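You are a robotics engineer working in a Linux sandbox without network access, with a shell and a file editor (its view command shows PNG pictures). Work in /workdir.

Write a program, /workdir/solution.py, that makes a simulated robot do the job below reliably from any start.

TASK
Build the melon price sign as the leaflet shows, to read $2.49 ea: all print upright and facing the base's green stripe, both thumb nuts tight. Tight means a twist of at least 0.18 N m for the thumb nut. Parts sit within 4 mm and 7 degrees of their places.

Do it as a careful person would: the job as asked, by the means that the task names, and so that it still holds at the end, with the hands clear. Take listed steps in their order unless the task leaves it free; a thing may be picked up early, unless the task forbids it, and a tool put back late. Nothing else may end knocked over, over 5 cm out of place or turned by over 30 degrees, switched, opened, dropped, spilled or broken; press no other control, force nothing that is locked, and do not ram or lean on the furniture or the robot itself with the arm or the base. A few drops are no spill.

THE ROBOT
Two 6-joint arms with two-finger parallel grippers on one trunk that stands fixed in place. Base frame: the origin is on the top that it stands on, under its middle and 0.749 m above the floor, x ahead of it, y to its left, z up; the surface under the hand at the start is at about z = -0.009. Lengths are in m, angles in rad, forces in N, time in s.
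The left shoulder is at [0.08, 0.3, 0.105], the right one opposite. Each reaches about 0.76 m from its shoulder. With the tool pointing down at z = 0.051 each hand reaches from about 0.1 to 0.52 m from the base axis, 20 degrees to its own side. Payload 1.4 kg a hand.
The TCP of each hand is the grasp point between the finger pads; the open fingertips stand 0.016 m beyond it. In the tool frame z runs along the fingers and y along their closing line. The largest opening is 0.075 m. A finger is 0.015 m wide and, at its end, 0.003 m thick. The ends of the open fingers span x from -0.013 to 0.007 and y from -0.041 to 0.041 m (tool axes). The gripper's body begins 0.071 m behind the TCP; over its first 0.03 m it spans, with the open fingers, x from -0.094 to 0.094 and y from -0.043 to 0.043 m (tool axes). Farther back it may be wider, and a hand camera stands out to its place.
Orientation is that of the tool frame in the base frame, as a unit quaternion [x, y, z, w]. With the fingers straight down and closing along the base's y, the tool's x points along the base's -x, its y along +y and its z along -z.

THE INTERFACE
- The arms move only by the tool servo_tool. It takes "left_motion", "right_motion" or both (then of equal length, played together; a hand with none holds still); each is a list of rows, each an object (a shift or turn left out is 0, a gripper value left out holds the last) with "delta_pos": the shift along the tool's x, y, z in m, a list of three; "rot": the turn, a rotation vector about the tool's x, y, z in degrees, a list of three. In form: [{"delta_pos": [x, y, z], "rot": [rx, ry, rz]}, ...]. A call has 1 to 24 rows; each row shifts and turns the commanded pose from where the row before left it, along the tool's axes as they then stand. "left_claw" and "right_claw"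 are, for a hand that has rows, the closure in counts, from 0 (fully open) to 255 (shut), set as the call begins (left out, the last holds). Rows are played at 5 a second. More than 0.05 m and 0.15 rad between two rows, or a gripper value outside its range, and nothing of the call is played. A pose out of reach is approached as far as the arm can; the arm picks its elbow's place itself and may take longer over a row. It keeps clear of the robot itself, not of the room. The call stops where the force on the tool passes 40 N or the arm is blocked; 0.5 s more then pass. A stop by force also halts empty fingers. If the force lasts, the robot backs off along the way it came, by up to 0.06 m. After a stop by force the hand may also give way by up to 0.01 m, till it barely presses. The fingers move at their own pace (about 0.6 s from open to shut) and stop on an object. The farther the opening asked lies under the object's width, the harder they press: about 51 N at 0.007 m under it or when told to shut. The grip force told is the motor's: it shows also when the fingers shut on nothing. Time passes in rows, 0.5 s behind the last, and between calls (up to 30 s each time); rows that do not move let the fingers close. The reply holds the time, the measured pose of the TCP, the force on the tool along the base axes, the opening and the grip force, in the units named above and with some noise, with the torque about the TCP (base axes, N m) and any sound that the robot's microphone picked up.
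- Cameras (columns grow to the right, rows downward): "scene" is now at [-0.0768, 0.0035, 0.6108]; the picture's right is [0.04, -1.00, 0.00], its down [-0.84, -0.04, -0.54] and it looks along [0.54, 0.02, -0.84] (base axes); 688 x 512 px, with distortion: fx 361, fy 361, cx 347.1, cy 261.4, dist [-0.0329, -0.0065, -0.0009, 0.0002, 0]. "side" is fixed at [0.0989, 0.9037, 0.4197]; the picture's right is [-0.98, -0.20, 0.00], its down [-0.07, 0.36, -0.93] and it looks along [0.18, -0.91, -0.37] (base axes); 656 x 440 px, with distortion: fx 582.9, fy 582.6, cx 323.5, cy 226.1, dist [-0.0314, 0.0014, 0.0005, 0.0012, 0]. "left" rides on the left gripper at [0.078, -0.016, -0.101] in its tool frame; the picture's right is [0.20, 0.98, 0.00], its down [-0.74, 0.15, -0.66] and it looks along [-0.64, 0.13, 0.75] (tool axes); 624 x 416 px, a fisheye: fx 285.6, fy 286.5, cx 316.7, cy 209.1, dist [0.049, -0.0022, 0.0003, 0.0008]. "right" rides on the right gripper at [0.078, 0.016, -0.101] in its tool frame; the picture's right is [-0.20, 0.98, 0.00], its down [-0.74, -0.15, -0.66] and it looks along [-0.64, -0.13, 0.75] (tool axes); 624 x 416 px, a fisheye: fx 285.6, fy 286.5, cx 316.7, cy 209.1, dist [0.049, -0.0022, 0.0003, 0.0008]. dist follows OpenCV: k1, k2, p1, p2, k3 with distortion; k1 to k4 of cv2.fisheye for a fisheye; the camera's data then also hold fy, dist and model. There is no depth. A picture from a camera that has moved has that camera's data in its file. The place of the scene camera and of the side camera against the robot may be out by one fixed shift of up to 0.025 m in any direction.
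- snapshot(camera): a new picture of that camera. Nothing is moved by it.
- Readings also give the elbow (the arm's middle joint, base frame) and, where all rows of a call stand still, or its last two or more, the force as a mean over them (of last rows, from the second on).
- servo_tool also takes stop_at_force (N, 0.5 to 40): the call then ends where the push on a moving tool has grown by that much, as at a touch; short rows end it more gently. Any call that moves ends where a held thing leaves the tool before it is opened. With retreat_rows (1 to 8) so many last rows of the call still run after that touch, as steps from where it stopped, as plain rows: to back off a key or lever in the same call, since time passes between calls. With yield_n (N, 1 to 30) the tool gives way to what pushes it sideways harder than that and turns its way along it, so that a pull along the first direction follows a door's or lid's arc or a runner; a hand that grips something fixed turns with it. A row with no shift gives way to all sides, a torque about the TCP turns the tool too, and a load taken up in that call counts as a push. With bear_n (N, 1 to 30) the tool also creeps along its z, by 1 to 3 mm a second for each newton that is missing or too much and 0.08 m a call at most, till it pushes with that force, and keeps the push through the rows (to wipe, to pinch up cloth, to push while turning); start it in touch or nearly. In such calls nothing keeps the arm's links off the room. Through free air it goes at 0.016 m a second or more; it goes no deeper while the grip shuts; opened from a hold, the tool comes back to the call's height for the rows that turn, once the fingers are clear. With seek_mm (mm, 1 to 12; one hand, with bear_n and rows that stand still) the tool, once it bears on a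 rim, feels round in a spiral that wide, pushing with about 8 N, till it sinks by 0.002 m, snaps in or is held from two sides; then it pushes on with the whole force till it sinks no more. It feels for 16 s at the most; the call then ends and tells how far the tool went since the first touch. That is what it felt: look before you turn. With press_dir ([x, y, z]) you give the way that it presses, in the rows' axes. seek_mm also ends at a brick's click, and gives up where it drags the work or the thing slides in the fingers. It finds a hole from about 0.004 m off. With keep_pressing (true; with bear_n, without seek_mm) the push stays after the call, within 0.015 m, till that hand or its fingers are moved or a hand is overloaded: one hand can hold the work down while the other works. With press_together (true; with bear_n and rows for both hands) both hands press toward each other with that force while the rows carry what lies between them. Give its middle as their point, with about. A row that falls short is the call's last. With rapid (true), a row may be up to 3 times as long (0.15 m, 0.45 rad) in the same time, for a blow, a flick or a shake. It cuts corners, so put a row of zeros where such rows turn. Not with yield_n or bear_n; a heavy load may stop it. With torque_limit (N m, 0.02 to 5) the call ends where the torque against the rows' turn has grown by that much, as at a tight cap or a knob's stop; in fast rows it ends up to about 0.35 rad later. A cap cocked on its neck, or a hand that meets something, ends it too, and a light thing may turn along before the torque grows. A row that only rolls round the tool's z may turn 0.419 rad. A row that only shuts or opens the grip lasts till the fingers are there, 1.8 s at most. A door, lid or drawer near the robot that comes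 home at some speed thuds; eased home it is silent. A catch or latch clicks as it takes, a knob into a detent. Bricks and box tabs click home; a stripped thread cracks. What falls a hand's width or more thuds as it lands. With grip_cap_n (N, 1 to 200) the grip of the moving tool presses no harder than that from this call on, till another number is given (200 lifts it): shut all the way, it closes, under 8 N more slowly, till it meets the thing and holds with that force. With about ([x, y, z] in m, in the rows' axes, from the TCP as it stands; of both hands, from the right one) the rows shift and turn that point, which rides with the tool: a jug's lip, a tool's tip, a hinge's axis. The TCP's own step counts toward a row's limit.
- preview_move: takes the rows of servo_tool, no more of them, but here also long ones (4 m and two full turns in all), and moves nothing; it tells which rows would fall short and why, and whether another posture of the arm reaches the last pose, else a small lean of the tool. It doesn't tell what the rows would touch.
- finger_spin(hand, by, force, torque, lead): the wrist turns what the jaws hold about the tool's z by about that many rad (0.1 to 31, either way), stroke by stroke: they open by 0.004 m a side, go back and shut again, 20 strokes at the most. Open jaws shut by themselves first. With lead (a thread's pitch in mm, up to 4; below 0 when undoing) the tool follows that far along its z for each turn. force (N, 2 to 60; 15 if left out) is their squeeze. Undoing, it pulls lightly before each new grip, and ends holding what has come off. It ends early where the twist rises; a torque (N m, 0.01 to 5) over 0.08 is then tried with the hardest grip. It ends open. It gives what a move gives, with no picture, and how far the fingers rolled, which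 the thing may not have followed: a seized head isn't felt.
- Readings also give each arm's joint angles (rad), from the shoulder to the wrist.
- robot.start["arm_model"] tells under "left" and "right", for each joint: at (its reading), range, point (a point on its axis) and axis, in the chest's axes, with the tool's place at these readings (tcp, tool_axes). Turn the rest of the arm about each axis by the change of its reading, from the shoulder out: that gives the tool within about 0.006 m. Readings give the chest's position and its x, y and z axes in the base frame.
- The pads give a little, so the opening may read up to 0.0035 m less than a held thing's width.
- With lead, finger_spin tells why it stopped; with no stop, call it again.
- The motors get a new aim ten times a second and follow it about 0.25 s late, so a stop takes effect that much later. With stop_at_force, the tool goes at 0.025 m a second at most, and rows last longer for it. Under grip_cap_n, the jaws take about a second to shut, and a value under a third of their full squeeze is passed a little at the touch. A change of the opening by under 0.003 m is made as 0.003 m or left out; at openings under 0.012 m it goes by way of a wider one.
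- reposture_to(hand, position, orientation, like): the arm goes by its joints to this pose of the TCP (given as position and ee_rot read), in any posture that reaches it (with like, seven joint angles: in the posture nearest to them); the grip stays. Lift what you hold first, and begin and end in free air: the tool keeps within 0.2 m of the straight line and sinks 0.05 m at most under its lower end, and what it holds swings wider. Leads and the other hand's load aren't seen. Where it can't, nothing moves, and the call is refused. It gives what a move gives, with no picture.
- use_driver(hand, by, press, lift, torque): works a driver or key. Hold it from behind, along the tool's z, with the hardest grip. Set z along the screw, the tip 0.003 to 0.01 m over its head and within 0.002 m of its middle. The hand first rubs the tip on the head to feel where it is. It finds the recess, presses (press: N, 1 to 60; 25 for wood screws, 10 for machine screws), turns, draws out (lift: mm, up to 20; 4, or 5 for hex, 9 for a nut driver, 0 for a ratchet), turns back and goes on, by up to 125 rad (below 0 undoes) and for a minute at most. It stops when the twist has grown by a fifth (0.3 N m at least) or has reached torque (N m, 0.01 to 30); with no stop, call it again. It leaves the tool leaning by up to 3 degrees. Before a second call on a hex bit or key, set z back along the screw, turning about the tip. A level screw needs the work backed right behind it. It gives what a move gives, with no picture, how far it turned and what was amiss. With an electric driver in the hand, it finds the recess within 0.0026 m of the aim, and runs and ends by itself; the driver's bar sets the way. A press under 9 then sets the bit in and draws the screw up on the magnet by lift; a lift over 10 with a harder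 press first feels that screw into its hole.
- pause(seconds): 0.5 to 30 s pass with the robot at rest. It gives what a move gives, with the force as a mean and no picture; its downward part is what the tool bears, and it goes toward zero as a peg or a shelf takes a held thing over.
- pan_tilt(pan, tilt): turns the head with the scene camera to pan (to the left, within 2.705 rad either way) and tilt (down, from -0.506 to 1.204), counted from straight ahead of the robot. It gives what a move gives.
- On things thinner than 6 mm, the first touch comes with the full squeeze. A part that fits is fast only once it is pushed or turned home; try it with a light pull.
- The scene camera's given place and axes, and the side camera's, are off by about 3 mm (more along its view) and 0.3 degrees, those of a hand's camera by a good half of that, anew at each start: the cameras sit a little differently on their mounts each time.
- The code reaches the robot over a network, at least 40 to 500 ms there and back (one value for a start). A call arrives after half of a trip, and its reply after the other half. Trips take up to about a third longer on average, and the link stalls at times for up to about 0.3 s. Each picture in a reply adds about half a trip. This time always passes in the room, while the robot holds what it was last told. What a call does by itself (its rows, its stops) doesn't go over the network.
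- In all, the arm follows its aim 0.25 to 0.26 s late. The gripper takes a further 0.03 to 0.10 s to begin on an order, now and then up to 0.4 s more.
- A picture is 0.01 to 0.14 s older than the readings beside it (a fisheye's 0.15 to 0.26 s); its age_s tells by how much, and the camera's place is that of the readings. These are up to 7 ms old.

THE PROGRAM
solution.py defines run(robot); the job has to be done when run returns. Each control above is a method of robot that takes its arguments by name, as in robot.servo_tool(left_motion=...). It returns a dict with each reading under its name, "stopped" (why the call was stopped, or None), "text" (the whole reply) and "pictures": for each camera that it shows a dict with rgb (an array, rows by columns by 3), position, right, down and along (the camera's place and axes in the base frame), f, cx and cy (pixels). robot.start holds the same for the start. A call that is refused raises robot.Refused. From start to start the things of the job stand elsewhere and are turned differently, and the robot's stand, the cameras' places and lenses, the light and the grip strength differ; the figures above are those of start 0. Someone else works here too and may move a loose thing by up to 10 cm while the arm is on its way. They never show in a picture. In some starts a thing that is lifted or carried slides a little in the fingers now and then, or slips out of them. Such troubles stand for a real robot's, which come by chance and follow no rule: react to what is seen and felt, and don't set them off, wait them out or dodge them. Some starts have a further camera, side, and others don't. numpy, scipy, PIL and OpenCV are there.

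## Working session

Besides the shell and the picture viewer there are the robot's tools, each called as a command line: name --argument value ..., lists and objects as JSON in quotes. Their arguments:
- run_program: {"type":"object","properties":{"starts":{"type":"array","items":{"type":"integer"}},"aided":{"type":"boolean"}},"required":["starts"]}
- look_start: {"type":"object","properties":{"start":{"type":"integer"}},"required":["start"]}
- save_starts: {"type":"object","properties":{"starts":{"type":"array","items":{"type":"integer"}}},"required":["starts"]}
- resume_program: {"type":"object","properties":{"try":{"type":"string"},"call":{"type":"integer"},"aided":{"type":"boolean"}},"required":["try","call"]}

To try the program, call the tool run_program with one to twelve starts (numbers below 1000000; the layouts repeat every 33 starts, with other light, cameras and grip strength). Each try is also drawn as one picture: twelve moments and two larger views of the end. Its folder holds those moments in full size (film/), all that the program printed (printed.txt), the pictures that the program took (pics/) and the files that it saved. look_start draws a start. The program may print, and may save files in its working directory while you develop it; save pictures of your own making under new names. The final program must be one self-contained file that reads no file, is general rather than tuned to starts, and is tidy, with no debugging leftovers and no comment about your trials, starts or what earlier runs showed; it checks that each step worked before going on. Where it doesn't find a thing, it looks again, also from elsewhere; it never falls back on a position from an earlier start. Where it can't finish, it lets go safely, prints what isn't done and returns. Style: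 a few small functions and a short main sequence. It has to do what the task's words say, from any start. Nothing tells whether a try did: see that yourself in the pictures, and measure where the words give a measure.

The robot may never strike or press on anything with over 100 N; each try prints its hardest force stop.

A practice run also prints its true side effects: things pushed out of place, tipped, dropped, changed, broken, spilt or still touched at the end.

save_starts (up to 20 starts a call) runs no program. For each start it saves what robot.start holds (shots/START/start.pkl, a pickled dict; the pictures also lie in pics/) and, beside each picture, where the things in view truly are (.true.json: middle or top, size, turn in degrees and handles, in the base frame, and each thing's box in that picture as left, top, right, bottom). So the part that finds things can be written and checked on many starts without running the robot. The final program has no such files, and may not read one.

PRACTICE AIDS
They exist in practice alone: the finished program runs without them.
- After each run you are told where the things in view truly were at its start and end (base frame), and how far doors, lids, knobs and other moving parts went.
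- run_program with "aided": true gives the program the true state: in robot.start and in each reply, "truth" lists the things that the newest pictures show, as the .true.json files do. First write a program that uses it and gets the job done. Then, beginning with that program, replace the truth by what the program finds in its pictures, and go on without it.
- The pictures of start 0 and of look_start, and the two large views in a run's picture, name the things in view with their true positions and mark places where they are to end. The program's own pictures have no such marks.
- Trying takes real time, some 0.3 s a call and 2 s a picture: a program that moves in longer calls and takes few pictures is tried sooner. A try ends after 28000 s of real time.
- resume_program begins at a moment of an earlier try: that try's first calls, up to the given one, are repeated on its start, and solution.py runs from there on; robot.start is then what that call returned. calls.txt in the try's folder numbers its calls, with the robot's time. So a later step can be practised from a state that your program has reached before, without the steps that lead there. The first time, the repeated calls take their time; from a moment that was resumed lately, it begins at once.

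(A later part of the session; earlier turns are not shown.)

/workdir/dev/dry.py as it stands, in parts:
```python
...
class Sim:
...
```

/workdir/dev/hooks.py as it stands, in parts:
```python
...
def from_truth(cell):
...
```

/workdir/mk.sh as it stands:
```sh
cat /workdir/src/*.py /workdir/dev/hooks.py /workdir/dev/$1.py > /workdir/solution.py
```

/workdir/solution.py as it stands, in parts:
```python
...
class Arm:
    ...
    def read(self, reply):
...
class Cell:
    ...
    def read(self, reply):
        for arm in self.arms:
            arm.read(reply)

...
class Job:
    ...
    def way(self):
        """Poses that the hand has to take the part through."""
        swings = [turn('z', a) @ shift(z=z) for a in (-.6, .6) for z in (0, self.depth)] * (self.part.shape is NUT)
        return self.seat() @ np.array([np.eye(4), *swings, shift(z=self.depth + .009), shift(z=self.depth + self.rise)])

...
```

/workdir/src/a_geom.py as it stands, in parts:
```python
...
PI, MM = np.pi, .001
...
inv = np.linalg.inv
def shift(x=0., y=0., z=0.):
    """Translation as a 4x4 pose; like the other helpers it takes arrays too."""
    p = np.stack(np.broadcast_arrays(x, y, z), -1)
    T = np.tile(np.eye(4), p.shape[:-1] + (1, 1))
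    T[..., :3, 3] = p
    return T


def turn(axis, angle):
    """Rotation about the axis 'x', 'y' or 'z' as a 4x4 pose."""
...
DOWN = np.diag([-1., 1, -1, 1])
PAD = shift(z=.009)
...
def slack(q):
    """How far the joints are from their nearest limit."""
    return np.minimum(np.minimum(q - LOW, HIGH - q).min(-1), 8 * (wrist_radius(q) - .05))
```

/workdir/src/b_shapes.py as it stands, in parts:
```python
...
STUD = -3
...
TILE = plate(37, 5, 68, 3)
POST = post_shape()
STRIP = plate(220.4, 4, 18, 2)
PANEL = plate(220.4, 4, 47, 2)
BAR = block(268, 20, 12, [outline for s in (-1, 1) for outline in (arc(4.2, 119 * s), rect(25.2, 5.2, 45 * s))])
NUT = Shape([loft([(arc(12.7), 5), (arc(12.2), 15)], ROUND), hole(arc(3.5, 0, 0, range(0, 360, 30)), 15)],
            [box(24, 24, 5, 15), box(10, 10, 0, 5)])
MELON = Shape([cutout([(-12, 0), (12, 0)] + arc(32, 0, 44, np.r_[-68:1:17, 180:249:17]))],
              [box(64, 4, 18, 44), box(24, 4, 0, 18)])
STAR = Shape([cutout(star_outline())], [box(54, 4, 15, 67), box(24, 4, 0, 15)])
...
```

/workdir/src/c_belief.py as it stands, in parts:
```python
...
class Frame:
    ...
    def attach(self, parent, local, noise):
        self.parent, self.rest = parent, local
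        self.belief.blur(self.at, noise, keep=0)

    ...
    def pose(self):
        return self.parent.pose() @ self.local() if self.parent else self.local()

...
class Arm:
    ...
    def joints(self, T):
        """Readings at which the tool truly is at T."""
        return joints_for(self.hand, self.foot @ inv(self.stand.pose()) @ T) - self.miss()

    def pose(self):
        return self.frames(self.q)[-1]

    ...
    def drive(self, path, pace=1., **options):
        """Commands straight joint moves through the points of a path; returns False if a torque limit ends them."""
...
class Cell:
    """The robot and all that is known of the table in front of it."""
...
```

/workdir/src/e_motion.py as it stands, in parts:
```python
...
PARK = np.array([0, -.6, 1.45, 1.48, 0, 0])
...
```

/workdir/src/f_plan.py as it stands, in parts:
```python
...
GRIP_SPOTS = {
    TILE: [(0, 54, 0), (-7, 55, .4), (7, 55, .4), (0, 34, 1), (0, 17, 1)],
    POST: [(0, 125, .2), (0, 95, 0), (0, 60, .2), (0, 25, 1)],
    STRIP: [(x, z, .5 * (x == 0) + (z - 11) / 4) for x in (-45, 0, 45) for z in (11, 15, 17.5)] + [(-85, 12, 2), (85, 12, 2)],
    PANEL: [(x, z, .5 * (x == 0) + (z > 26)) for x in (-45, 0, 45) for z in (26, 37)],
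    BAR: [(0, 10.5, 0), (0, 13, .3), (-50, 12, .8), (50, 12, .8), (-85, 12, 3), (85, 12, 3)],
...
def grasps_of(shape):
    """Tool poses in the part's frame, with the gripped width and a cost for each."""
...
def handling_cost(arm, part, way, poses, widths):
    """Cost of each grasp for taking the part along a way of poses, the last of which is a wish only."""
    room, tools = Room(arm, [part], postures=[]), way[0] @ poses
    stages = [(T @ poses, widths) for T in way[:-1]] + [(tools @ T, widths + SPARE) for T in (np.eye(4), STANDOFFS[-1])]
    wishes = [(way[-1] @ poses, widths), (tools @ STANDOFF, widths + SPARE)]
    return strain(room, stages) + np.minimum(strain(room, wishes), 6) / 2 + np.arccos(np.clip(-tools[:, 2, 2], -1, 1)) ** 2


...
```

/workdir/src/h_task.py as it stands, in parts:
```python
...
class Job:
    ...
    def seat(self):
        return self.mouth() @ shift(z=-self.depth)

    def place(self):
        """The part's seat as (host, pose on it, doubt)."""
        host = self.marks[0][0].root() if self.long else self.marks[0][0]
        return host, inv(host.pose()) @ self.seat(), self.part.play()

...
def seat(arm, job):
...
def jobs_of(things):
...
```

```bash
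cd /workdir && cat src/h_task.py; cat dev/hooks.py dev/m3.py dev/dry.py
```

```text
# ---------------------------------------------------------------- taking and handing over

def approach(arm, part, grasp, opening):
    """Goes to the part and closes in on it by sight, until it is between the open fingers."""
    open_to(arm, opening)
    standoff = STANDOFFS[first_possible(arm, part.pose() @ grasp @ STANDOFFS)]
    travel(arm, arm.joints(part.pose() @ grasp @ standoff))
    for _ in range(2):
        if look(arm).lacks(part) and not arm.other().held():
            raise Astray(f'the {part.name} is not where it was')
        settle(arm, lambda: part.pose() @ grasp @ standoff, .002)
    steer(arm, part.pose() @ grasp @ STANDOFFS[-1])
    look(arm)
    settle(arm, lambda: part.pose() @ grasp)


def close_on(arm, part, width):
    arm.grip(0, wait=4)
    note('GRIP', arm.opening * 1000)
    if not max(.001, width - .006) < arm.opening < width + .002:
        let_go(arm, width)
        raise Astray(f'the {part.name} is not between the fingers')


def take_hold(arm, part, grasp, width):
    approach(arm, part, grasp, width + SPARE)
    close_on(arm, part, width)
    slip = untwist(inv(arm.pose()) @ part.pose() @ grasp) * [1, 0, 1, 0, 1, 0]
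    part.attach(arm, twist(slip) @ inv(grasp), doubt([1, .5, 1], [.7, 1.2, .7], grasp))


def pick(arm, part, grasp, width):
    make_way(arm.other(), [arm.joints(part.pose() @ grasp @ STANDOFF)])
    part.homes = [(part.parent, part.local(), 2 * part.play())]
    take_hold(arm, part, grasp, width)
    for T in (shift(z=.008) @ arm.pose(), above(arm, arm.pose(), .03, .06)):
        steer(arm, T, pace=.15)
    look(arm)


def hand_over(arm, part, grasp, width):
    """The arm takes the part out of the other hand."""
    giver, places = arm.other(), np.vstack([meeting_places(arm.cell) for _ in range(3)])
    hold, openings = places @ inv(part.local()), np.full(len(places), width + SPARE)
    cost = strain(Room(arm, [part], []), [(places @ grasp, openings), (places @ grasp @ STANDOFF, openings)])
    cost += strain(Room(giver, postures=[]), [(hold, openings), (hold @ STANDOFF, openings)])
    places, hold, cost = (a[np.isfinite(cost)] for a in (places, hold, cost))
    if not len(places):
        raise Setback(f'no place to hand over the {part.name}')
    gap = np.minimum(Room(giver, postures=[]).clearance(giver.joints(hold), giver.opening, True),
                     Room(arm, [part], []).clearance(arm.joints(places @ grasp @ STANDOFF), width + SPARE))
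    cost += (np.maximum(.05 - gap, 0) / .015) ** 2 + .3 * norm(giver.joints(hold) - giver.q, axis=1)
    meeting = giver.joints(hold[np.argmin(cost)])
    make_way(arm, [meeting])
    travel(giver, meeting)
    look(giver)
    take_hold(arm, part, grasp, width)
    let_go(giver, giver.opening)
    look(arm)


def let_go(arm, width):
    arm.grip(width + SPARE, wait=3)
    steer(arm, arm.pose() @ STANDOFFS[first_possible(arm, arm.pose() @ STANDOFFS)])


def put_down(arm):
    """Sets the held part on a free patch of the table, if possible where both arms reach it."""
    cell, part, room = arm.cell, arm.held(), Room(arm, postures=[])
    x, y, yaw = cell.random.uniform([.14, -.5, -PI], [.5, .5, PI], (3000, 3)).T
    spots = cell.table.pose() @ shift(x, y) @ turn('z', yaw)
    tools, openings = spots @ inv(part.local()), np.full(len(spots), arm.opening + SPARE)
    cost = strain(room, [(shift(z=z) @ tools, openings) for z in (.004, LIFT)])
    room.poses, room.halves = room.poses[1:], room.halves[1:]
    space = room.gaps(apply(spots, part.shape.points), 0).min(1)
    cost += np.where(space > .015, .3 / np.clip(space, .015, .1), np.inf)
    cost += sum(40 * np.maximum(np.hypot(x - .06, y - .3 * s) - .42, 0) for s in SIDE.values())
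    if not np.isfinite(cost.min()):
        raise Setback(f'no room to put down the {part.name}')
    spot, tool = spots[np.argmin(cost)], tools[np.argmin(cost)]
    make_way(arm.other(), [arm.joints(tool)])
    travel(arm, arm.joints(shift(z=LIFT) @ tool))
    settle(arm, lambda: shift(z=.006) @ tool, .002)
    steer(arm, shift(z=-.003) @ tool, pace=.1)
    part.attach(cell.table, inv(cell.table.pose()) @ spot, doubt([3, 3, 0], [0, 0, 2]))
    let_go(arm, arm.opening)
    look(arm)


def fetch(cell, job):
    """Gets the part into the hand that can seat it."""
    for _ in range(8):
        (arm, *grip), *rest = plan(cell, job)
        if job.part.parent is not arm:
            pick(arm, job.part, *grip)
        elif not rest:
            return arm
        elif rest[0] is cell.table:
            job.relays += 1
            put_down(arm)
        else:
            hand_over(arm.other(), job.part, *rest[0][1:])
    raise Setback(f'no hand can seat the {job.part.name}')


# ---------------------------------------------------------------- seating

THREAD = .005


class Job:
    """A part and its way in: marks are where its two ends enter, as (thing, x, z); depth is how far it then sinks."""

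    def __init__(self, part, marks, half, depth, rise=.02, turns=(0,)):
        self.part, self.marks, self.half, self.depth, self.rise, self.turns = part, marks, half, depth, rise, turns
        self.turn, self.long, self.cameras, self.chain, self.relays = 0, half > .1, [], [], 0

    def mouth(self, end=0):
        """The frame where the end -1 or 1 of the part, or its middle, enters."""
        frames = [host.pose() @ shift(x, 0, z) for host, x, z in self.marks]
        a, b = (T[:3, 3] for T in frames)
        y = np.cross(frames[0][:3, 2] + frames[1][:3, 2], b - a)
        axes = np.transpose([b - a, y, np.cross(b - a, y)])
        T = shift(*(a + b + end * (b - a)) / 2)
        T[:3, :3] = axes / norm(axes, axis=0)
        return T

    def seat(self):
        return self.mouth() @ shift(z=-self.depth)

    def place(self):
        """The part's seat as (host, pose on it, doubt)."""
        host = self.marks[0][0].root() if self.long else self.marks[0][0]
        return host, inv(host.pose()) @ self.seat(), self.part.play()

    def seated(self):
        return self.part.parent is self.place()[0] and all(norm(self.miss(end) + self.depth * UP) < .0045 for end in (-1, 1))

    def way(self):
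        """Poses that the hand has to take the part through."""
        swings = [turn('z', a) @ shift(z=z) for a in (-.6, .6) for z in (-THREAD, 0)] * (self.part.shape is NUT)
        return self.seat() @ np.array([np.eye(4), *swings, shift(z=self.depth + .009), shift(z=self.depth + self.rise)])

    def foot(self, end=0):
        return turn('z', -self.turn) @ shift(end * self.half)

    def miss(self, end=0):
        """Where that end of the part is against its mouth."""
        return (inv(self.mouth(end)) @ self.part.pose() @ self.foot(end))[:3, 3]

    def tool(self, offset, end=0):
        """The tool pose that holds that end at an offset from its mouth."""
        return self.mouth(end) @ offset @ inv(self.part.local() @ self.foot(end))


def watch(job):
    """Looks at the part and its seat, both of which may have given a little."""
    arm = job.cameras[0]
    if arm.held():
        job.part.loosen(job.part.slide(.2, .3))
    shake(arm.cell)
    photos = [look(camera) for camera in job.cameras]
    note('   ..', job.miss(-1) * 1000, job.miss(1) * 1000, arm.cell.last[arm.hand + '_contact_force'])
    return photos


def shake(cell):
    """The parts of the sign may have rocked in their seats, or come back to rest."""
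    base, *parts = cell.load_of(cell.things['base'])
    for part in parts:
        cell.belief.blur(part.at, .8 * part.play(), keep=.6)


def wanted(job):
    rows = []
    for end, (host, _, _) in zip((-1, 1), job.marks):
        point = job.mouth(end)[:3, 3]
        rows.append(job.mouth()[:3, :3].T @ (point_sway(job.part, point) - point_sway(host, point)))
    return np.vstack(rows)


def call_watcher(arm, job):
    """Brings the other camera to watch the part go in."""
    postures = [arm.q] + [arm.joints(job.tool(shift(z=z)) @ back) for z in (0, -job.depth) for back in (np.eye(4), STANDOFF)]
    things = [job.part] + arm.cell.load_of(arm.cell.things['base'])
    if take_view(arm.other(), things, job.mouth()[:3, 3], wanted(job) * np.tile([.7, 1, .5], 2)[:, None], postures):
        job.cameras.append(arm.other())


def enter(arm, job, end=0, slant=np.eye(4)):
    """Lines an end of the part up over its mouth and lowers it; tells whether it went in."""
    def hover(height):
        steer(arm, job.tool(shift(z=height) @ slant, end))
        learn(arm, job.tool(shift(z=height if height > .002 else job.miss(end)[2]) @ slant, end))

    def astray():
        return max(np.abs((job.miss(e) - slant[:3, 3])[:2] * [.4 if end else 1, 1]).max() for e in ([end] if end else [-1, 1]))

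    for attempt in range(4):
        for _ in range(3):
            hover(.003)
            if astray() < .0006:
                break
        watch(job)
        if astray() < .0008:
            break
    height = min(job.miss(end)[2], .003)
    while job.miss(end)[2] > -.003:
        if job.miss(end)[2] - height > (.004 if end else .007):
            return False
        height -= .002
        note('down', height * 1000)
        hover(height)
        watch(job)
    return True


def push_home(arm, job):
    """Pushes the part down to its seat, rocking it where it sticks; tells whether it got there."""
    angle = min(.04, .0015 / job.half)
    for rock in [np.eye(4)] + [turn(axis, s * a) for axis, a in zip('zyx', (angle, angle, .04)) for s in (1, -1)]:
        height = job.miss()[2]
        while job.miss()[2] - height < .007 and height > -job.depth - .01:
            height = min(height, job.miss()[2]) - (.012 if height > .02 - job.depth else .004)
            steer(arm, job.tool(shift(z=height) @ rock), pace=.15)
            note('push', height * 1000, job.miss() * 1000)
            if job.long:
                watch(job)
        steer(arm, arm.pose())
        watch(job)
        if job.miss()[2] < .003 - job.depth:
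            return True
    return False


def bring(arm, job):
    make_way(arm.other(), [arm.joints(job.tool(shift(z=z))) for z in (0, job.rise)])
    travel(arm, arm.joints(above(arm, job.tool(np.eye(4)), .01, job.rise)))
    job.cameras = [arm]
    if watch(job)[0].lacks(arm.cell.things['base']):
        raise Astray('the base is not where it was')
    settle(arm, lambda: above(arm, job.tool(np.eye(4)), .01, job.rise), .002)
    first = int(np.sign((inv(job.mouth()) @ arm.camera.pose())[0, 3]))
    steps = [(end, shift(-.002 * end * (job.part.shape is not BAR)) @ turn('y', .052 * first)) for end in (first, -first)]
    steps = steps if job.long else [(0, np.eye(4))]
    steer(arm, job.tool(shift(z=.009) @ steps[0][1], steps[0][0]), pace=.2)
    call_watcher(arm, job)
    watch(job)
    return steps


def seat(arm, job):
    for step in bring(arm, job):
        note('STEP', step[:1])
        if not any(enter(arm, job, *step) for _ in range(4)):
            raise Setback(f'the {job.part.name} does not go in')
    if not push_home(arm, job):
        raise Setback(f'the {job.part.name} sticks')
    job.part.attach(*job.place())
    job.turn = 0
    let_go(arm, arm.opening)
    if all(photo.lacks(job.part) for photo in watch(job)):
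        lose(arm.cell, job)
        raise Astray(f'the {job.part.name} did not stay in its place')
    note('SITS', job.miss(-1) * 1000, job.miss(1) * 1000)


# ---------------------------------------------------------------- tightening

STROKE_STEP = .12
TIGHT = .36


def longest_stroke(cell, nut):
    """The arm, the grasp and the angles about the stud for the longest clockwise stroke."""
    angles, strokes = np.arange(PI, -2 * PI, -STROKE_STEP), []
    for arm, tilt in itertools.product(cell.arms, np.radians(range(15, 41, 5))):
        grasp, room = shift(z=.012) @ turn('y', -tilt) @ DOWN @ inv(PAD), Room(arm, [nut], [])
        stages = [(nut.pose() @ shift(z=z - nut.local()[2, 3]) @ turn('z', angles) @ grasp, 0 * angles + .04) for z in (.154, .161)]
        cost = strain(room, stages)
        for good, run in itertools.groupby(range(len(angles)), lambda k: cost[k] < 5):
            run = list(run)
            if good and len(run) > 4:
                strokes.append((min(len(run), 20) - 12 * tilt, arm, grasp, angles[run][:22]))
    if not strokes:
        raise Setback(f'no hand can turn the {nut.name}')
    return max(strokes, key=first)[1:]


def swing(arm, nut, grasp, angles, **options):
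    q = arm.joints(nut.pose() @ turn('z', angles) @ grasp)
    return arm.drive(np.clip(q[1:] + lead(arm, np.diff(q, axis=0)), LOW, HIGH), **options)


def swung(arm, nut, grasp, angles):
    """How many of the angles of a stroke the hand has passed."""
    return np.argmin(norm(arm.joints(nut.pose() @ turn('z', angles) @ grasp) - arm.q, axis=1))


def pull_tight(arm, nut, grasp, angles):
    """Turns on in small steps until the twist has been high enough twice running; tells whether it was."""
    twists = [0]
    for angle in np.arange(angles[swung(arm, nut, grasp, angles)], angles[-1], -.03):
        swing(arm, nut, shift(z=-.002) @ grasp, np.array([angle + .03, angle]))
        twists.append(arm.torque[2])
        if min(twists[-2:]) > TIGHT:
            break
    note('twists', 100 * np.array(twists))
    return min(twists[-2:]) > TIGHT


def tighten(cell, job):
    """Runs the nut down its stud stroke by stroke and pulls it tight."""
    nut, snug = job.part, False
    arm, grasp, angles = longest_stroke(cell, nut)
    note('STROKES', arm.hand, np.degrees(np.ptp(angles)), np.degrees(np.arccos(-grasp[2, 2])))
    make_way(arm.other(), arm.joints(nut.pose() @ turn('z', angles[::3]) @ grasp))
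    job.cameras, start = [arm], turn('z', angles[0]) @ grasp
    approach(arm, nut, turn('z', angles[len(angles) // 2]) @ grasp, .04)
    for _ in range(80):
        swing(arm, nut, grasp, angles[max(swung(arm, nut, grasp, angles), 1)::-1])
        watch(job)
        settle(arm, lambda: nut.pose() @ start, .0015, 2)
        close_on(arm, nut, NUT.size[0])
        snug = snug or not swing(arm, nut, shift(z=-.001) @ grasp, angles, torque_limit=.2)
        tight, snug = snug and pull_tight(arm, nut, grasp, angles), arm.torque[2] > .2
        sunk = swung(arm, nut, grasp, angles) * STROKE_STEP / (2 * PI) * MM
        note('STROKE', nut.local()[2, 3] * 1000, arm.torque[2], cell.last[arm.hand + '_contact_force'])
        nut.attach(nut.parent, shift(STUD * MM, 0, np.clip(nut.local()[2, 3] - sunk, .154, .161)), doubt(.3, [.3, .3, 0]))
        arm.grip(.04)
        if tight:
            let_go(arm, NUT.size[0])
            if job.miss()[2] > -job.depth - THREAD / 3:
                raise Setback(f'the {nut.name} binds before it is down')
            return
    raise Setback(f'the {nut.name} does not get tight')


# ---------------------------------------------------------------- the job


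def jobs_of(things):
    base, bar, posts = things['base'], things['cross bar'], [things['post 1'], things['post 2']]

    def into(name, host, x, half, depth, **options):
        return Job(things[name], [(host, x + end * half, host.shape.size[2]) for end in (-1, 1)], abs(half), depth, **options)

    jobs = [into(f'tile {sign}', base, .041 * (i - 2), .018, .012, rise=.07) for i, sign in enumerate(['$', '2.', '4', '9', 'ea'])]
    jobs += [into('post 1', base, -.116, .012, .019, rise=.07), into('post 2', base, .116, -.012, .019, rise=.07)]
    jobs += [Job(things[name], [(post, .0057, .143) for post in posts], .1103, depth, rise=.03)
             for name, depth in (('origin strip', .0665), ('name panel', .049))]
    jobs += [Job(bar, [(post, STUD * MM, .167) for post in posts], .119, .024, turns=(0, PI))]
    jobs += [Job(things[f'nut {i + 1}'], [(post, STUD * MM + x, .167) for x in (-MM, MM)], MM, .0075,
                 turns=np.radians(range(0, 360, 30))) for i, post in enumerate(posts)]
    return jobs + [into('melon topper', bar, -.045, .012, .009), into('star topper', bar, .045, .012, .009)]


def lose(cell, job):
    """Gives up the part's place; it may be back where it came from, in its seat or anywhere on the table."""
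    job.part.homes, job.turn = job.part.homes[:1] + [job.place()], 0
    job.part.attach(cell.table, AWAY, doubt(0, 0))


def regroup(cell, job):
    """After a setback: feels whether the part is still held, and if so draws it out of its seat."""
    arm = job.part.parent
    if arm in cell.arms:
        arm.grip(0, wait=4)
        if arm.opening < .001:
            return lose(cell, job)
        job.part.loosen(job.part.slide(3, 3))
        look(arm)
        if norm(job.miss()[:2]) < .01 and job.miss()[2] < .008:
            steer(arm, shift(z=.012 - job.miss()[2]) @ arm.pose(), pace=.15)


def fit(cell, job):
    for thing in (cell.things['base'], job.part):
        if thing.unread and thing.shape in (BASE, STRIP) and len(cell.load_of(thing)) == 1:
            find_front(cell, thing)
        thing.unread = False
    if not job.seated():
        seat(fetch(cell, job), job)
    if job.part.shape is NUT:
        tighten(cell, job)


def persist(cell, job):
    """Fits one part, trying again after setbacks."""
    trouble = None
    for attempt in range(7):
        try:
            if trouble:
                regroup(cell, job)
                park_both(cell)
                if isinstance(trouble, Astray) or attempt % 3 == 0 or any(map(Thing.lost, cell.things.values())):
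                    take_stock(cell)
            return fit(cell, job)
        except Setback as setback:
            print(f'{job.part.name}: {setback}')
            note('SETBACK', setback)
            trouble = setback
    raise trouble


def withdraw(arm):
    """Leaves the hand empty and clear of everything."""
    try:
        if arm.held():
            put_down(arm)
        make_way(arm, [arm.other().q])
    except Setback as setback:
        print(f'The {arm.hand} hand stays where it is: {setback}')


def run(robot):
    cell, jobs = Cell(robot), []
    try:
        explore(cell)
        jobs = jobs_of(cell.things)
        while jobs:
            persist(cell, jobs[0])
            del jobs[0]
        print('The sign is built.')
    except (Setback, robot.Refused) as reason:
        print(f'Not done ({reason}):', ', '.join(job.part.name for job in jobs) or 'the whole sign')
    for arm in sorted(cell.arms, key=lambda arm: not arm.held()):
        withdraw(arm)


# ---- development hooks
import pickle, time
np.set_printoptions(precision=1, suppress=True, linewidth=200)
LOG = open('log.txt', 'w'); CELL = []; NPIC = [0]; TRUTH = {}
def note(*a):
    print('%4.0f' % (CELL[0].last['time'] if CELL else 0), *[('%.2f' % x if isinstance(x, float) else x) for x in a], file=LOG, flush=True)
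_read = Cell.read
def read_(self, reply):
    self.last = reply; CELL[:] = [self]; _read(self, reply)
Cell.read = read_
def freeze(cell):
    names = {id(a): a.hand for a in cell.arms}; names.update({id(t): n for n, t in cell.things.items()}); names[id(cell.table)] = 'table'
    shapes = {id(v): k for k, v in globals().items() if isinstance(v, Shape)}
    return dict(mean=cell.belief.mean.copy(), cov=cell.belief.cov.astype(np.float64), time=cell.last['time'], calls=cell.robot.calls,
        things=[(n, shapes[id(t.shape)], names[id(t.parent)], t.rest, t.at) for n, t in cell.things.items()],
        arms=[{k: getattr(a, k) for k in ('q', 'lash', 'bias', 'aim', 'bend', 'opening')} | dict(mount=a.camera.rest) for a in cell.arms])
class Spy:
    def __init__(s, robot): s.r, s.start, s.Refused, s.calls = robot, robot.start, robot.Refused, 0
    def __getattr__(s, name):
        def call(**kw):
            r = getattr(s.r, name)(**kw); s.calls += 1
            if r.get('stopped'): note('STOP', r['stopped'])
            for l in r.get('text', '').split('\n'):
                if l.strip() and 'joints allow' not in l and not l.startswith(('time', 'left_', 'right_', 'chest', 'head ', 'taken', 'stops so far')): note(l[:200])
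            if name == 'snapshot':
                NPIC[0] += 1
                for t in r.get('truth', []): TRUTH[t['name']] = t
                with open('shots.pkl', 'ab') as f: pickle.dump((kw['camera'], freeze(CELL[0]), r.get('truth')), f)
            return r
        return call
_look = look
def look(arm, *a, **k):
    before = arm.pose(); t = time.process_time(); p = _look(arm, *a, **k)
    note('  pic', NPIC[0], arm.hand[0], untwist(inv(before) @ arm.pose())[:3] * 1000, ' '.join('%s:%d/%d' % (x.name.replace(' ', '')[-7:], p.found[x], p.expected[x]) for x in p.expected if p.expected[x] > 4 and (p.share(x) < .5 or x.parent in arm.cell.arms or x.name == 'base')))
    return p
_plan = plan
def plan(cell, job):
    t = time.process_time(); c = _plan(cell, job)
    note('PLAN', job.part.name, 'call', cell.robot.calls, [(a.hand, (G @ PAD)[[0, 2], 3].round(3).tolist(), round(np.degrees(np.arctan2(G[2, 0], -G[2, 2])))) for a, G, w in c[:1 if c[-1] is cell.table else 9]] + [('T', 0, '')] * (c[-1] is cell.table), time.process_time() - t)
    return c
def from_truth(cell):
    by = collections.defaultdict(list)
    for t in cell.robot.start['truth']: by[t['name']].append(shift(*t['centre'][:2]) @ turn('z', np.radians(t['yaw'])))
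    flat = doubt([6, 6, 0], [0, 0, 1.5])
    add = lambda n, s, T: Thing(cell, n, s, cell.table, T, flat)
    add('base', BASE, by['sign base'][0]); add('cross bar', BAR, by['cross bar'][0])
    for i in (1, 2): add(f'nut {i}', NUT, by['thumb nut'][i - 1])
    h = add('tile holder', TILE_HOLDER, by['dollar tile'][0] @ shift(.027, .035))
    for i, n in enumerate('9 $ 7 2. 5 ea 4 3.'.split()):
        Thing(cell, 'tile ' + n, TILE, h, shift((i % 4 - 1.5) * .054, *((-.035, .006) if i < 4 else (.035, .038))), doubt(.3, .5))
    h = add('post holder', POST_HOLDER, by['star topper'][0] @ shift(-.028))
    for n, s, x, z in (('post 1', POST, -.102, .005), ('post 2', POST, -.042, .005), ('star topper', STAR, .028, .015), ('melon topper', MELON, .11, .015)):
        Thing(cell, n, s, h, shift(x, 0, z), doubt(.4, .3))
    h = add('panel holder', PANEL_HOLDER, by['name panel'][0] @ shift(0, -.025))
    Thing(cell, 'name panel', PANEL, h, shift(0, .025, .004), doubt(.4, .3))
    S = by['origin strip'][0]
    if norm((inv(h.local()) @ S)[:2, 3] - [0, -.025]) < .006: Thing(cell, 'origin strip', STRIP, h, shift(0, -.025, .008), doubt(.4, .3))
    else: add('origin strip', STRIP, S)
def begin(robot):
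    st = {k: v for k, v in robot.start.items()}; pickle.dump(st, open('start.pkl', 'wb'))
    cell = Cell(Spy(robot)); cell.read(robot.start); return cell
def resume(robot, run, pic):
    """Goes on from the belief saved with a picture of an earlier try."""
    f = open(f'/workdir/runs/{run}/shots.pkl', 'rb')
    for _ in range(pic): _, st, _ = pickle.load(f)
    now = robot.start; spy = Spy(robot); spy.start = pickle.load(open(f'/workdir/runs/{run}/start.pkl', 'rb')); pickle.dump(spy.start, open('start.pkl', 'wb'))
    cell = Cell(spy); by = {a.hand: a for a in cell.arms}; by['table'] = cell.table; spy.calls = st['calls']
    for n, s, p, rest, at in st['things']: by[n] = Thing(cell, n, globals()[s], None, rest, doubt(0, 0)); by[n].at = at
    for n, s, p, rest, at in st['things']: by[n].parent = by[p]
    for a, d in zip(cell.arms, st['arms']): a.__dict__.update(d); a.camera.rest = d['mount']
    cell.belief.mean, cell.belief.cov = st['mean'], st['cov']; cell.read(robot.pause(seconds=.5))
    return cell
_run = run
def run(robot):
    pickle.dump(dict(robot.start), open('start.pkl', 'wb')); _init = Cell.__init__
    def init(s, r): _init(s, r); s.last = r.start; CELL[:] = [s]
    Cell.__init__ = init; _run(Spy(robot))
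"""Kinematic dry run: ideal arm, no pictures."""
exec(open("/workdir/dev/lib.py").read())
import traceback
os.chdir('/tmp');exec(open('/workdir/dev/hooks.py').read())
class Sim:
    class Refused(Exception): pass
    def __init__(s,n):
        s.start=load(n);s.start['truth']=truth(n);c=Cell(Fake(n));s.T={a.hand:a.aim for a in c.arms};s.w={h:.075 for h in SIDE};s.t=0;s.calls=0;s.q={a.hand:a.q for a in c.arms}
    def reply(s):
        r=dict(stopped=None,time=s.t,text='');s.calls+=1
        for h in SIDE:
            c=joints_for(h,s.T[h]);q=s.q[h]=np.clip(s.q[h],c-FRICTION*.8,c+FRICTION*.8);k=SIDE[h]
            r.update({h+'_joint angles':[-k*q[0],q[1],0,q[2],q[3],k*q[4]+PI/2,k*q[5]],h+'_position':links(h,q)[-1][:3,3],h+'_grip_width':s.w[h],h+'_wrist_torque':[0,0,0],h+'_contact_force':[0,0,0]})
        return r
    def pause(s,seconds): s.t+=seconds;return s.reply()
    def servo_tool(s,**k):
        for h in SIDE:
            for r in k.get(h+'_motion',[]):
                assert norm(r['delta_pos'])<=.05 and np.radians(norm(r.get('rot',0)))<=.15,r
                s.T[h]=s.T[h]@twist(np.r_[r['delta_pos'],np.radians(r.get('rot',[0,0,0]))]);s.t+=.2
            if h+'_claw' in k: s.w[h]=.075*(1-k[h+'_claw']/255) or s.width
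        s.t+=.7;return s.reply()
class Blind(View):
    def __init__(s,arm): s.arm,s.cell=arm,arm.cell;s.expected=collections.defaultdict(lambda:50);s.found=s.expected;arm.cell.robot.t+=.8
    def share(s,t): return 1
    def lacks(s,t): return False
look=lambda arm,*a,**k:Blind(arm)
_th=close_on
def close_on(arm,part,width): arm.cell.robot.width=width;return _th(arm,part,width)
_sw=swing
def swing(arm,nut,*a,**k): _sw(arm,nut,*a,**k);nut.rest=shift(STUD*MM,0,.154);arm.torque[2]=.5
def push_home(arm,job): steer(arm,job.tool(shift(z=-job.depth)));return True
align_cameras=None
def note(*a):
    if a[0]=='STROKES': print('%s%d/%d'%(a[1][0],a[2],a[3]),end=' ')
    if a[0]=='PLAN' and cell.things[a[1]].parent not in cell.arms: print(a[1].replace('tile ','').replace(' ','')[:5]+':'+'>'.join(h[0]+str(t) for h,_,t in a[4]),end=' ',flush=True)
for n in eval(sys.argv[1]):
    t=time.time();cell=Cell(Sim(n));cell.read(cell.robot.start);from_truth(cell);[a.drive([PARK]) for a in cell.arms];print(n,end=' ')
    for job in jobs_of(cell.things):
        try:
            if job.part.name in('tile $','origin strip'): x=cell.things['base'] if job.part.shape is TILE else job.part;print('view %.1f'%max([v[0] for a in cell.arms for v in face_views(a,x,(-1,1))]),end=' ')
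            try: fit(cell,job)
            except Setback as e: print('(%s)'%str(e)[:12],end=' ');park_both(cell);fit(cell,job)
        except Setback as e:
            tb=e.__traceback__
            while tb.tb_next: tb=tb.tb_next
            L=tb.tb_frame.f_locals;info=''
            if 'begin' in L: info=[[sorted(set(np.degrees(np.arctan2(L['poses'][np.isfinite(c),2,0],-L['poses'][np.isfinite(c),2,2])).round().astype(int).tolist())) for c in L[k]] for k in('begin','finish')];info=[[x[:1]+x[-1:] for x in y] for y in info]
            if 'path' in L:
                a=L['arm'];g=Room(a).check(np.array([a.q,L['q']]),a.opening,True)[1];info=a.q,L['q'],g.min(1)*1000,g.argmin(1),g.shape[1]
            print('\n   !!',job.part.name,e,info,[f.name for f in traceback.extract_tb(e.__traceback__)[1:]]);b=cell.things['base'];job.part.attach(b,inv(b.pose())@job.seat(),doubt(1,1))
            for a in cell.arms: a.drive([PARK])
    print('sim %d s, cpu %d s'%(cell.robot.t,time.time()-t))
```

```bash
cd /workdir && cat dev/lib.py && cat lg && cat dev/show.py && sed -i "s/h+'_wrist_torque':\[0,0,0\]/h+'_wrist_torque':[0.,0,0]/" dev/dry.py && sh mk.sh m3 && python -c "import ast;ast.parse(open('solution.py').read())"
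```

```text
import os; os.environ['OMP_NUM_THREADS']='1'; os.environ['OPENBLAS_NUM_THREADS']='1'
import sys,glob,pickle,json,time; sys.path.insert(0,'/workdir/dev')
from mont import load,truth,mont,save,crop
for _f in sorted(glob.glob('/workdir/src/*.py')): exec(compile(open(_f).read(),_f,'exec'))
np.set_printoptions(precision=2,suppress=True,linewidth=170)
cv2.setNumThreads(1)
def note(*a): pass
class Fake:
    class Refused(Exception): pass
    def __init__(s,n): s.start=load(n) if isinstance(n,int) else n
def shots(run):
    d=glob.glob(f'/workdir/runs/{run}')[0];out=[]
    with open(d+'/shots.pkl','rb') as f:
        while f.peek(1): out.append(pickle.load(f))
    files=sorted((x for x in glob.glob(d+'/pics/*.png') if not os.path.basename(x).startswith('000')),key=lambda x:int(os.path.basename(x).split('_')[0]))[-len(out):]
    return pickle.load(open(d+'/start.pkl','rb')),[o+(f,) for o,f in zip(out,files)]
def thaw(start,st):
    cell=Cell(Fake(start));by={a.hand:a for a in cell.arms};by['table']=cell.table
    for n,s,p,rest,at in st['things']: by[n]=Thing(cell,n,globals()[s],None,rest,doubt(0,0));by[n].at=at
    for n,s,p,rest,at in st['things']: by[n].parent=by[p]
    for a,d in zip(cell.arms,st['arms']): a.__dict__.update(d);a.camera.rest=d['mount']
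    cell.belief.mean,cell.belief.cov=st['mean'].copy(),st['cov'].astype(float)
    return cell
def photo_of(cell,hand,file):
    arm=cell.arms[hand=='right'];cell.robot.pause=lambda **k:None;rd=cell.read;cell.read=lambda r:None
    cell.robot.snapshot=lambda camera:{'pictures':{camera:{'rgb':cv2.imread(file)[...,::-1].copy()}}}
    p=Photo(arm);cell.read=rd;return p
def overlay(p,k=2,mask=True):
    im=(255*(p.rgb/255.)**.7).astype(np.uint8)
    im=cv2.resize(im,None,fx=k,fy=k,interpolation=cv2.INTER_CUBIC)
    if mask: cv2.drawContours(im,[c*k for c in cv2.findContours(1-np.max([c[0] for c in p.covers],0),1,1)[0]],-1,(0,0,255))
    if p.cell.things:
        for u in p.edges(list(p.cell.things.values()))[0]:
            x,y=((u+.5)*k-.5).round().astype(int);im[y:y+2,x:x+2]=(255,0,255)
    return im
def survey_of(run):
    """A fresh cell with the survey pictures of a run."""
    start,S=shots(run);st=dict(S[2][1]);st['things']=[];cell=thaw(start,st);P=[]
    for h,st,tr,f in S[2:16]:
        for a,d in zip(cell.arms,st['arms']): a.__dict__.update(d)
        P.append(photo_of(cell,h,f))
    return cell,P,S
#!/bin/sh
# lg RUN pattern n [nopic]
grep -A4000 -m1 "$2" /workdir/runs/$1/log.txt | grep -v "${4:-zzzz}" | head -$3 | sed 's/ sd .*//; s/  */ /g' | cut -c1-${W:-150}
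from lib import *
os.system('rm -f /workdir/view/g.png')
# show.py run k cols pics... ; k>2 crops round the tool
run,k,cols=sys.argv[1],int(sys.argv[2]),int(sys.argv[3]);start,S=shots(run);ims=[]
for a in sys.argv[4:]:
    n,*name=a.split(':');h,st,tr,f=S[int(n)-1];cell=thaw(start,st);p=photo_of(cell,h,f)
    if not os.environ.get('PRE'):
        p.match_all()
    im=overlay(p,k)
    if k>2:
        X=p.arm.pose()@[0,0,.035,1] if not name else cell.things[name[0]].pose()@[*(np.array(eval(name[1]))/1000 if len(name)>1 else (0,0,0)),1]
        u=p.pixels(X[None,:3])[0][0]*k;im=cv2.getRectSubPix(im,(560,480),(int(u[0])-.5,int(u[1])-.5))
    im=im[::-1,::-1].copy();cv2.putText(im,n+h[0],(5,20),0,.7,(255,0,0),2);ims.append(im)
save('g.png',mont(ims,cols))
```

```bash
cd /workdir/dev && cat > dry2.py <<'E'
src=open('/workdir/dev/dry.py').read().split('for n in eval')[0];exec(src)
def tilts(poses,c):
    x=sorted(set(np.degrees(np.arctan2(poses[np.isfinite(c),2,0],-poses[np.isfinite(c),2,2])).round().astype(int).tolist()));return x[:1]+x[-1:]
for n in eval(sys.argv[1]):
    cell=Cell(Sim(n));cell.read(cell.robot.start);from_truth(cell);[a.drive([PARK]) for a in cell.arms]
    b=cell.things['base'].pose();print(n,b[:2,3]*100,np.degrees(np.arctan2(b[1,0],b[0,0])).round())
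    for job in jobs_of(cell.things):
        if 'topper' in job.part.name:
            poses,widths,costs=grasps_of(job.part.shape)
            for a in cell.arms:
                c=handling_cost(a,job.part,job.way(),poses,widths);print('  ',job.part.name,a.hand,tilts(poses,c),c.min().round(1),job.seat()[:3,3]*100,[tilts(poses,np.where(slack(a.joints(T@poses))>.025,0,np.inf)) for T in job.way()])
        job.part.attach(*job.place())
        if job.part.shape is NUT: job.part.rest=shift(STUD*MM,0,.154)
E
python dry2.py "[3,12,14,16,21,32]"
```

```text
3 [ 27.6 -22. ] 91.0
   melon topper left [] inf [ 27.7 -26.5  14.5] [[-98, -53], [-98, -53], [-98, -53]]
   melon topper right [] inf [ 27.7 -26.5  14.5] [[-25, 30], [], []]
   star topper left [-98, -35] 0.5 [ 27.5 -17.5  14.5] [[-98, -30], [-98, -35], [-98, -35]]
   star topper right [-53, 30] 4.1 [ 27.5 -17.5  14.5] [[-68, 75], [-68, 68], [-60, 68]]
12 [ 29.1 -22.8] 97.0
   melon topper left [] inf [ 29.6 -27.3  14.5] [[-98, -53], [-98, -53], [-120, -53]]
   melon topper right [] inf [ 29.6 -27.3  14.5] [[-15, 20], [], []]
   star topper left [-98, -40] 0.6 [ 28.6 -18.3  14.5] [[-98, -35], [-98, -35], [-98, -40]]
   star topper right [-35, 25] 6.2 [ 28.6 -18.3  14.5] [[-53, 60], [-45, 53], [-35, 40]]
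14 [ 21.3 -23.1] 74.0
   melon topper left [] inf [ 20.1 -27.4  14.5] [[-98, -53], [-98, -53], [-98, -53]]
   melon topper right [] inf [ 20.1 -27.4  14.5] [[-20, -15], [], []]
   star topper left [-98, -40] 0.6 [ 22.5 -18.8  14.5] [[-98, -35], [-98, -35], [-98, -40]]
   star topper right [-53, 30] 0.9 [ 22.5 -18.8  14.5] [[-82, 82], [-82, 82], [-82, 82]]
16 [ 27.9 -22.2] -87.0
   melon topper left [-90, -35] 0.5 [ 27.7 -17.7  14.5] [[-98, -30], [-98, -35], [-98, -35]]
   melon topper right [-53, 45] 4.0 [ 27.7 -17.7  14.5] [[-68, 75], [-60, 68], [-60, 68]]
   star topper left [-53, -53] 3.4 [ 28.1 -26.7  14.5] [[-98, -53], [-98, -53], [-98, -53]]
   star topper right [] inf [ 28.1 -26.7  14.5] [[-20, 25], [], []]
21 [ 28.6 -20.6] -92.0
   melon topper left [-90, -35] 0.5 [ 28.8 -16.1  14.5] [[-98, -30], [-98, -35], [-98, -35]]
   melon topper right [-53, 45] 0.8 [ 28.8 -16.1  14.5] [[-82, 82], [-82, 82], [-82, 82]]
   star topper left [-53, -53] 3.2 [ 28.4 -25.1  14.5] [[-98, -53], [-98, -53], [-98, -53]]
   star topper right [] inf [ 28.4 -25.1  14.5] [[-35, 45], [], []]
32 [ 27.4 -23.7] -88.0
   melon topper left [-90, -35] 0.5 [ 27.2 -19.2  14.5] [[-98, -35], [-98, -35], [-98, -40]]
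   melon topper right [-53, 45] 4.7 [ 27.2 -19.2  14.5] [[-60, 68], [-53, 60], [-45, 53]]
   star topper left [-53, -53] 6.3 [ 27.6 -28.2  14.5] [[-98, -53], [-98, -53], [-120, -53]]
   star topper right [] inf [ 27.6 -28.2  14.5] [[-15, 20], [], []]
```

```bash
cd /workdir && ./ed <<'E'
@@ f span
    STAR: [(0, 40, 0), (-15, 40, .7)
==
    poses, widths, costs = map
==
    STAR: [(0, 40, 0), (-15, 40, .7), (15, 40, .7), (0, 52, .3), (0, 24, .3), (0, 13, 1)]}
EDGE_SPOTS = {TILE: [(0, 20), (0, 48)], STRIP: [(-30, 9), (30, 9)], PANEL: [(-30, 23.5), (30, 23.5)], BAR: [(0, 6)],
              NUT: [(0, 7.5)], MELON: [(0, 42)], STAR: [(0, 39.5)], POST: []}
LEANS = PAD @ turn('x', np.array([0, .25, -.25, .45, -.45])) @ inv(PAD)


def pinches_of(shape):
    """Where the pads may meet on the part, as (frame with y along the closing line, gripped width, cost)."""
    faces = [(np.eye(4), shape.size[1])]
    faces += [(turn('z', PI / 2), shape.size[0])] * (shape is POST)
    faces += [(turn('z', a), shape.size[0]) for a in np.radians(range(20, 180, 20))] * (shape is NUT)
    edges, span = (turn('x', PI / 2), shape.size[2]) if shape.size[0] > .1 else (turn('z', PI / 2), shape.size[0])
    return ([(shift(x * MM, 0, z * MM) @ face, width, cost) for x, z, cost in GRIP_SPOTS[shape] for face, width in faces]
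            + [(shift(x * MM, y, z * MM) @ edges, span, 4 + 300 * abs(y)) for x, z in EDGE_SPOTS[shape] for y in (-.0065, 0, .0065)])


def grasps_of(shape):
    """Tool poses in the part's frame, with the gripped width and a cost for each."""
    found = [(pinch @ turn('z', flip) @ turn('y', tilt) @ DOWN @ inv(PAD), width, cost)
             for pinch, width, cost in pinches_of(shape) for flip in (0, PI)
             for tilt in np.radians(np.r_[-45:46:5, 52.5:100:7.5, -52.5:-100:-7.5, 120:241:20])]

@@ f sub
              NUT: [(0, 7.5)], MELON: [(0, 42)], STAR: [(0, 39.5)], POST: []}
==
              MELON: [(0, 42)], STAR: [(0, 39.5)], POST: [], NUT: []}
E
grep -n "def grasps_of" -A16 src/f_plan.py; cat ed; cat dev/ed.py
```

```text
34:def grasps_of(shape):
35-    """Tool poses in the part's frame, with the gripped width and a cost for each."""
36-    found = [(pinch @ turn('z', flip) @ turn('y', tilt) @ DOWN @ inv(PAD), width, cost)
37-             for pinch, width, cost in pinches_of(shape) for flip in (0, PI)
38-             for tilt in np.radians(np.r_[-45:46:5, 52.5:100:7.5, -52.5:-100:-7.5, 120:241:20])]
39-    poses, widths, costs = map(np.array, zip(*found))
40-    body = np.vstack([balls for link, balls in arm_balls('left', 0)[:-4] if link == 6])
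41-    outside = np.abs(apply(poses, body[:, :3])[:, :, None] - shape.boxes[:, :3]) - shape.boxes[:, 3:]
42-    fits = (norm(np.maximum(outside, 0), axis=-1).min(-1) - body[:, 3]).min(-1) > .004
43-    return poses[fits], widths[fits], costs[fits]
44-
45-
46-def strain(room, stages):
47-    """Cost of each grasp from joint limits and clearance over stages (tool poses, openings); inf if it can't be."""
48-    joints = [room.arm.joints(tools) for tools, _ in stages]
49-    spare = np.min([slack(q) for q in joints], 0)
50-    cost = np.where(spare > .025, (np.maximum(.2 - spare, 0) / .1) ** 2, np.inf)
#!/usr/bin/env python3
"""Patch tool. Blocks:  @@ k sub|all / old / == / new ;  @@ k span / start / == / end-or-empty / == / new ;  @@ k add / text"""
import glob,sys,re
text=sys.stdin.read();open('/tmp/last.patch','w').write(text)
for block in re.split(r'^@@ ',text,flags=re.M)[1:]:
    head,_,body=block.partition('\n');k,op=head.split()
    f=glob.glob(f'/workdir/src/{k}_*.py')[0] if len(k)==1 else '/workdir/dev/'+k
    s=open(f).read();P=re.split(r'^==\n',body,flags=re.M);Q=[p[:-1] for p in P]
    if op=='add': s+=body
    elif s.count(Q[0])==0 or (s.count(Q[0])>1 and op!='all'): print('FAILED',s.count(Q[0]),head,Q[0][:80]);continue
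    elif op in('sub','all'): s=s.replace(Q[0],Q[1])
    else:
        i=s.index(Q[0]);j=s.find(Q[1],i+1) if Q[1] else len(s)
        if j<0: print('FAILED end',head,Q[1]);continue
        gap=re.search(r'\n*$',s[i:j]).group() if Q[1] else '\n'
        s=s[:i]+(P[2].rstrip('\n')+gap if P[2].strip() else '')+s[j:]
    open(f,'w').write(s)
for f in glob.glob('/workdir/src/*.py'): compile(open(f).read(),f,'exec')
#!/usr/bin/env python3
"""Patch tool. Blocks:  @@ k sub|all / old / == / new ;  @@ k span / start / == / end-or-empty / == / new ;  @@ k add / text"""
import glob,sys,re
text=sys.stdin.read();open('/tmp/last.patch','w').write(text)
for block in re.split(r'^@@ ',text,flags=re.M)[1:]:
    head,_,body=block.partition('\n');k,op=head.split()
    f=glob.glob(f'/workdir/src/{k}_*.py')[0] if len(k)==1 else '/workdir/dev/'+k
    s=open(f).read();P=re.split(r'^==\n',body,flags=re.M);Q=[p[:-1] for p in P]
    if op=='add': s+=body
    elif s.count(Q[0])==0 or (s.count(Q[0])>1 and op!='all'): print('FAILED',s.count(Q[0]),head,Q[0][:80]);continue
    elif op in('sub','all'): s=s.replace(Q[0],Q[1])
    else:
        i=s.index(Q[0]);j=s.find(Q[1],i+1) if Q[1] else len(s)
        if j<0: print('FAILED end',head,Q[1]);continue
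        gap=re.search(r'\n*$',s[i:j]).group() if Q[1] else '\n'
        s=s[:i]+(P[2].rstrip('\n')+gap if P[2].strip() else '')+s[j:]
    open(f,'w').write(s)
for f in glob.glob('/workdir/src/*.py'): compile(open(f).read(),f,'exec')
```

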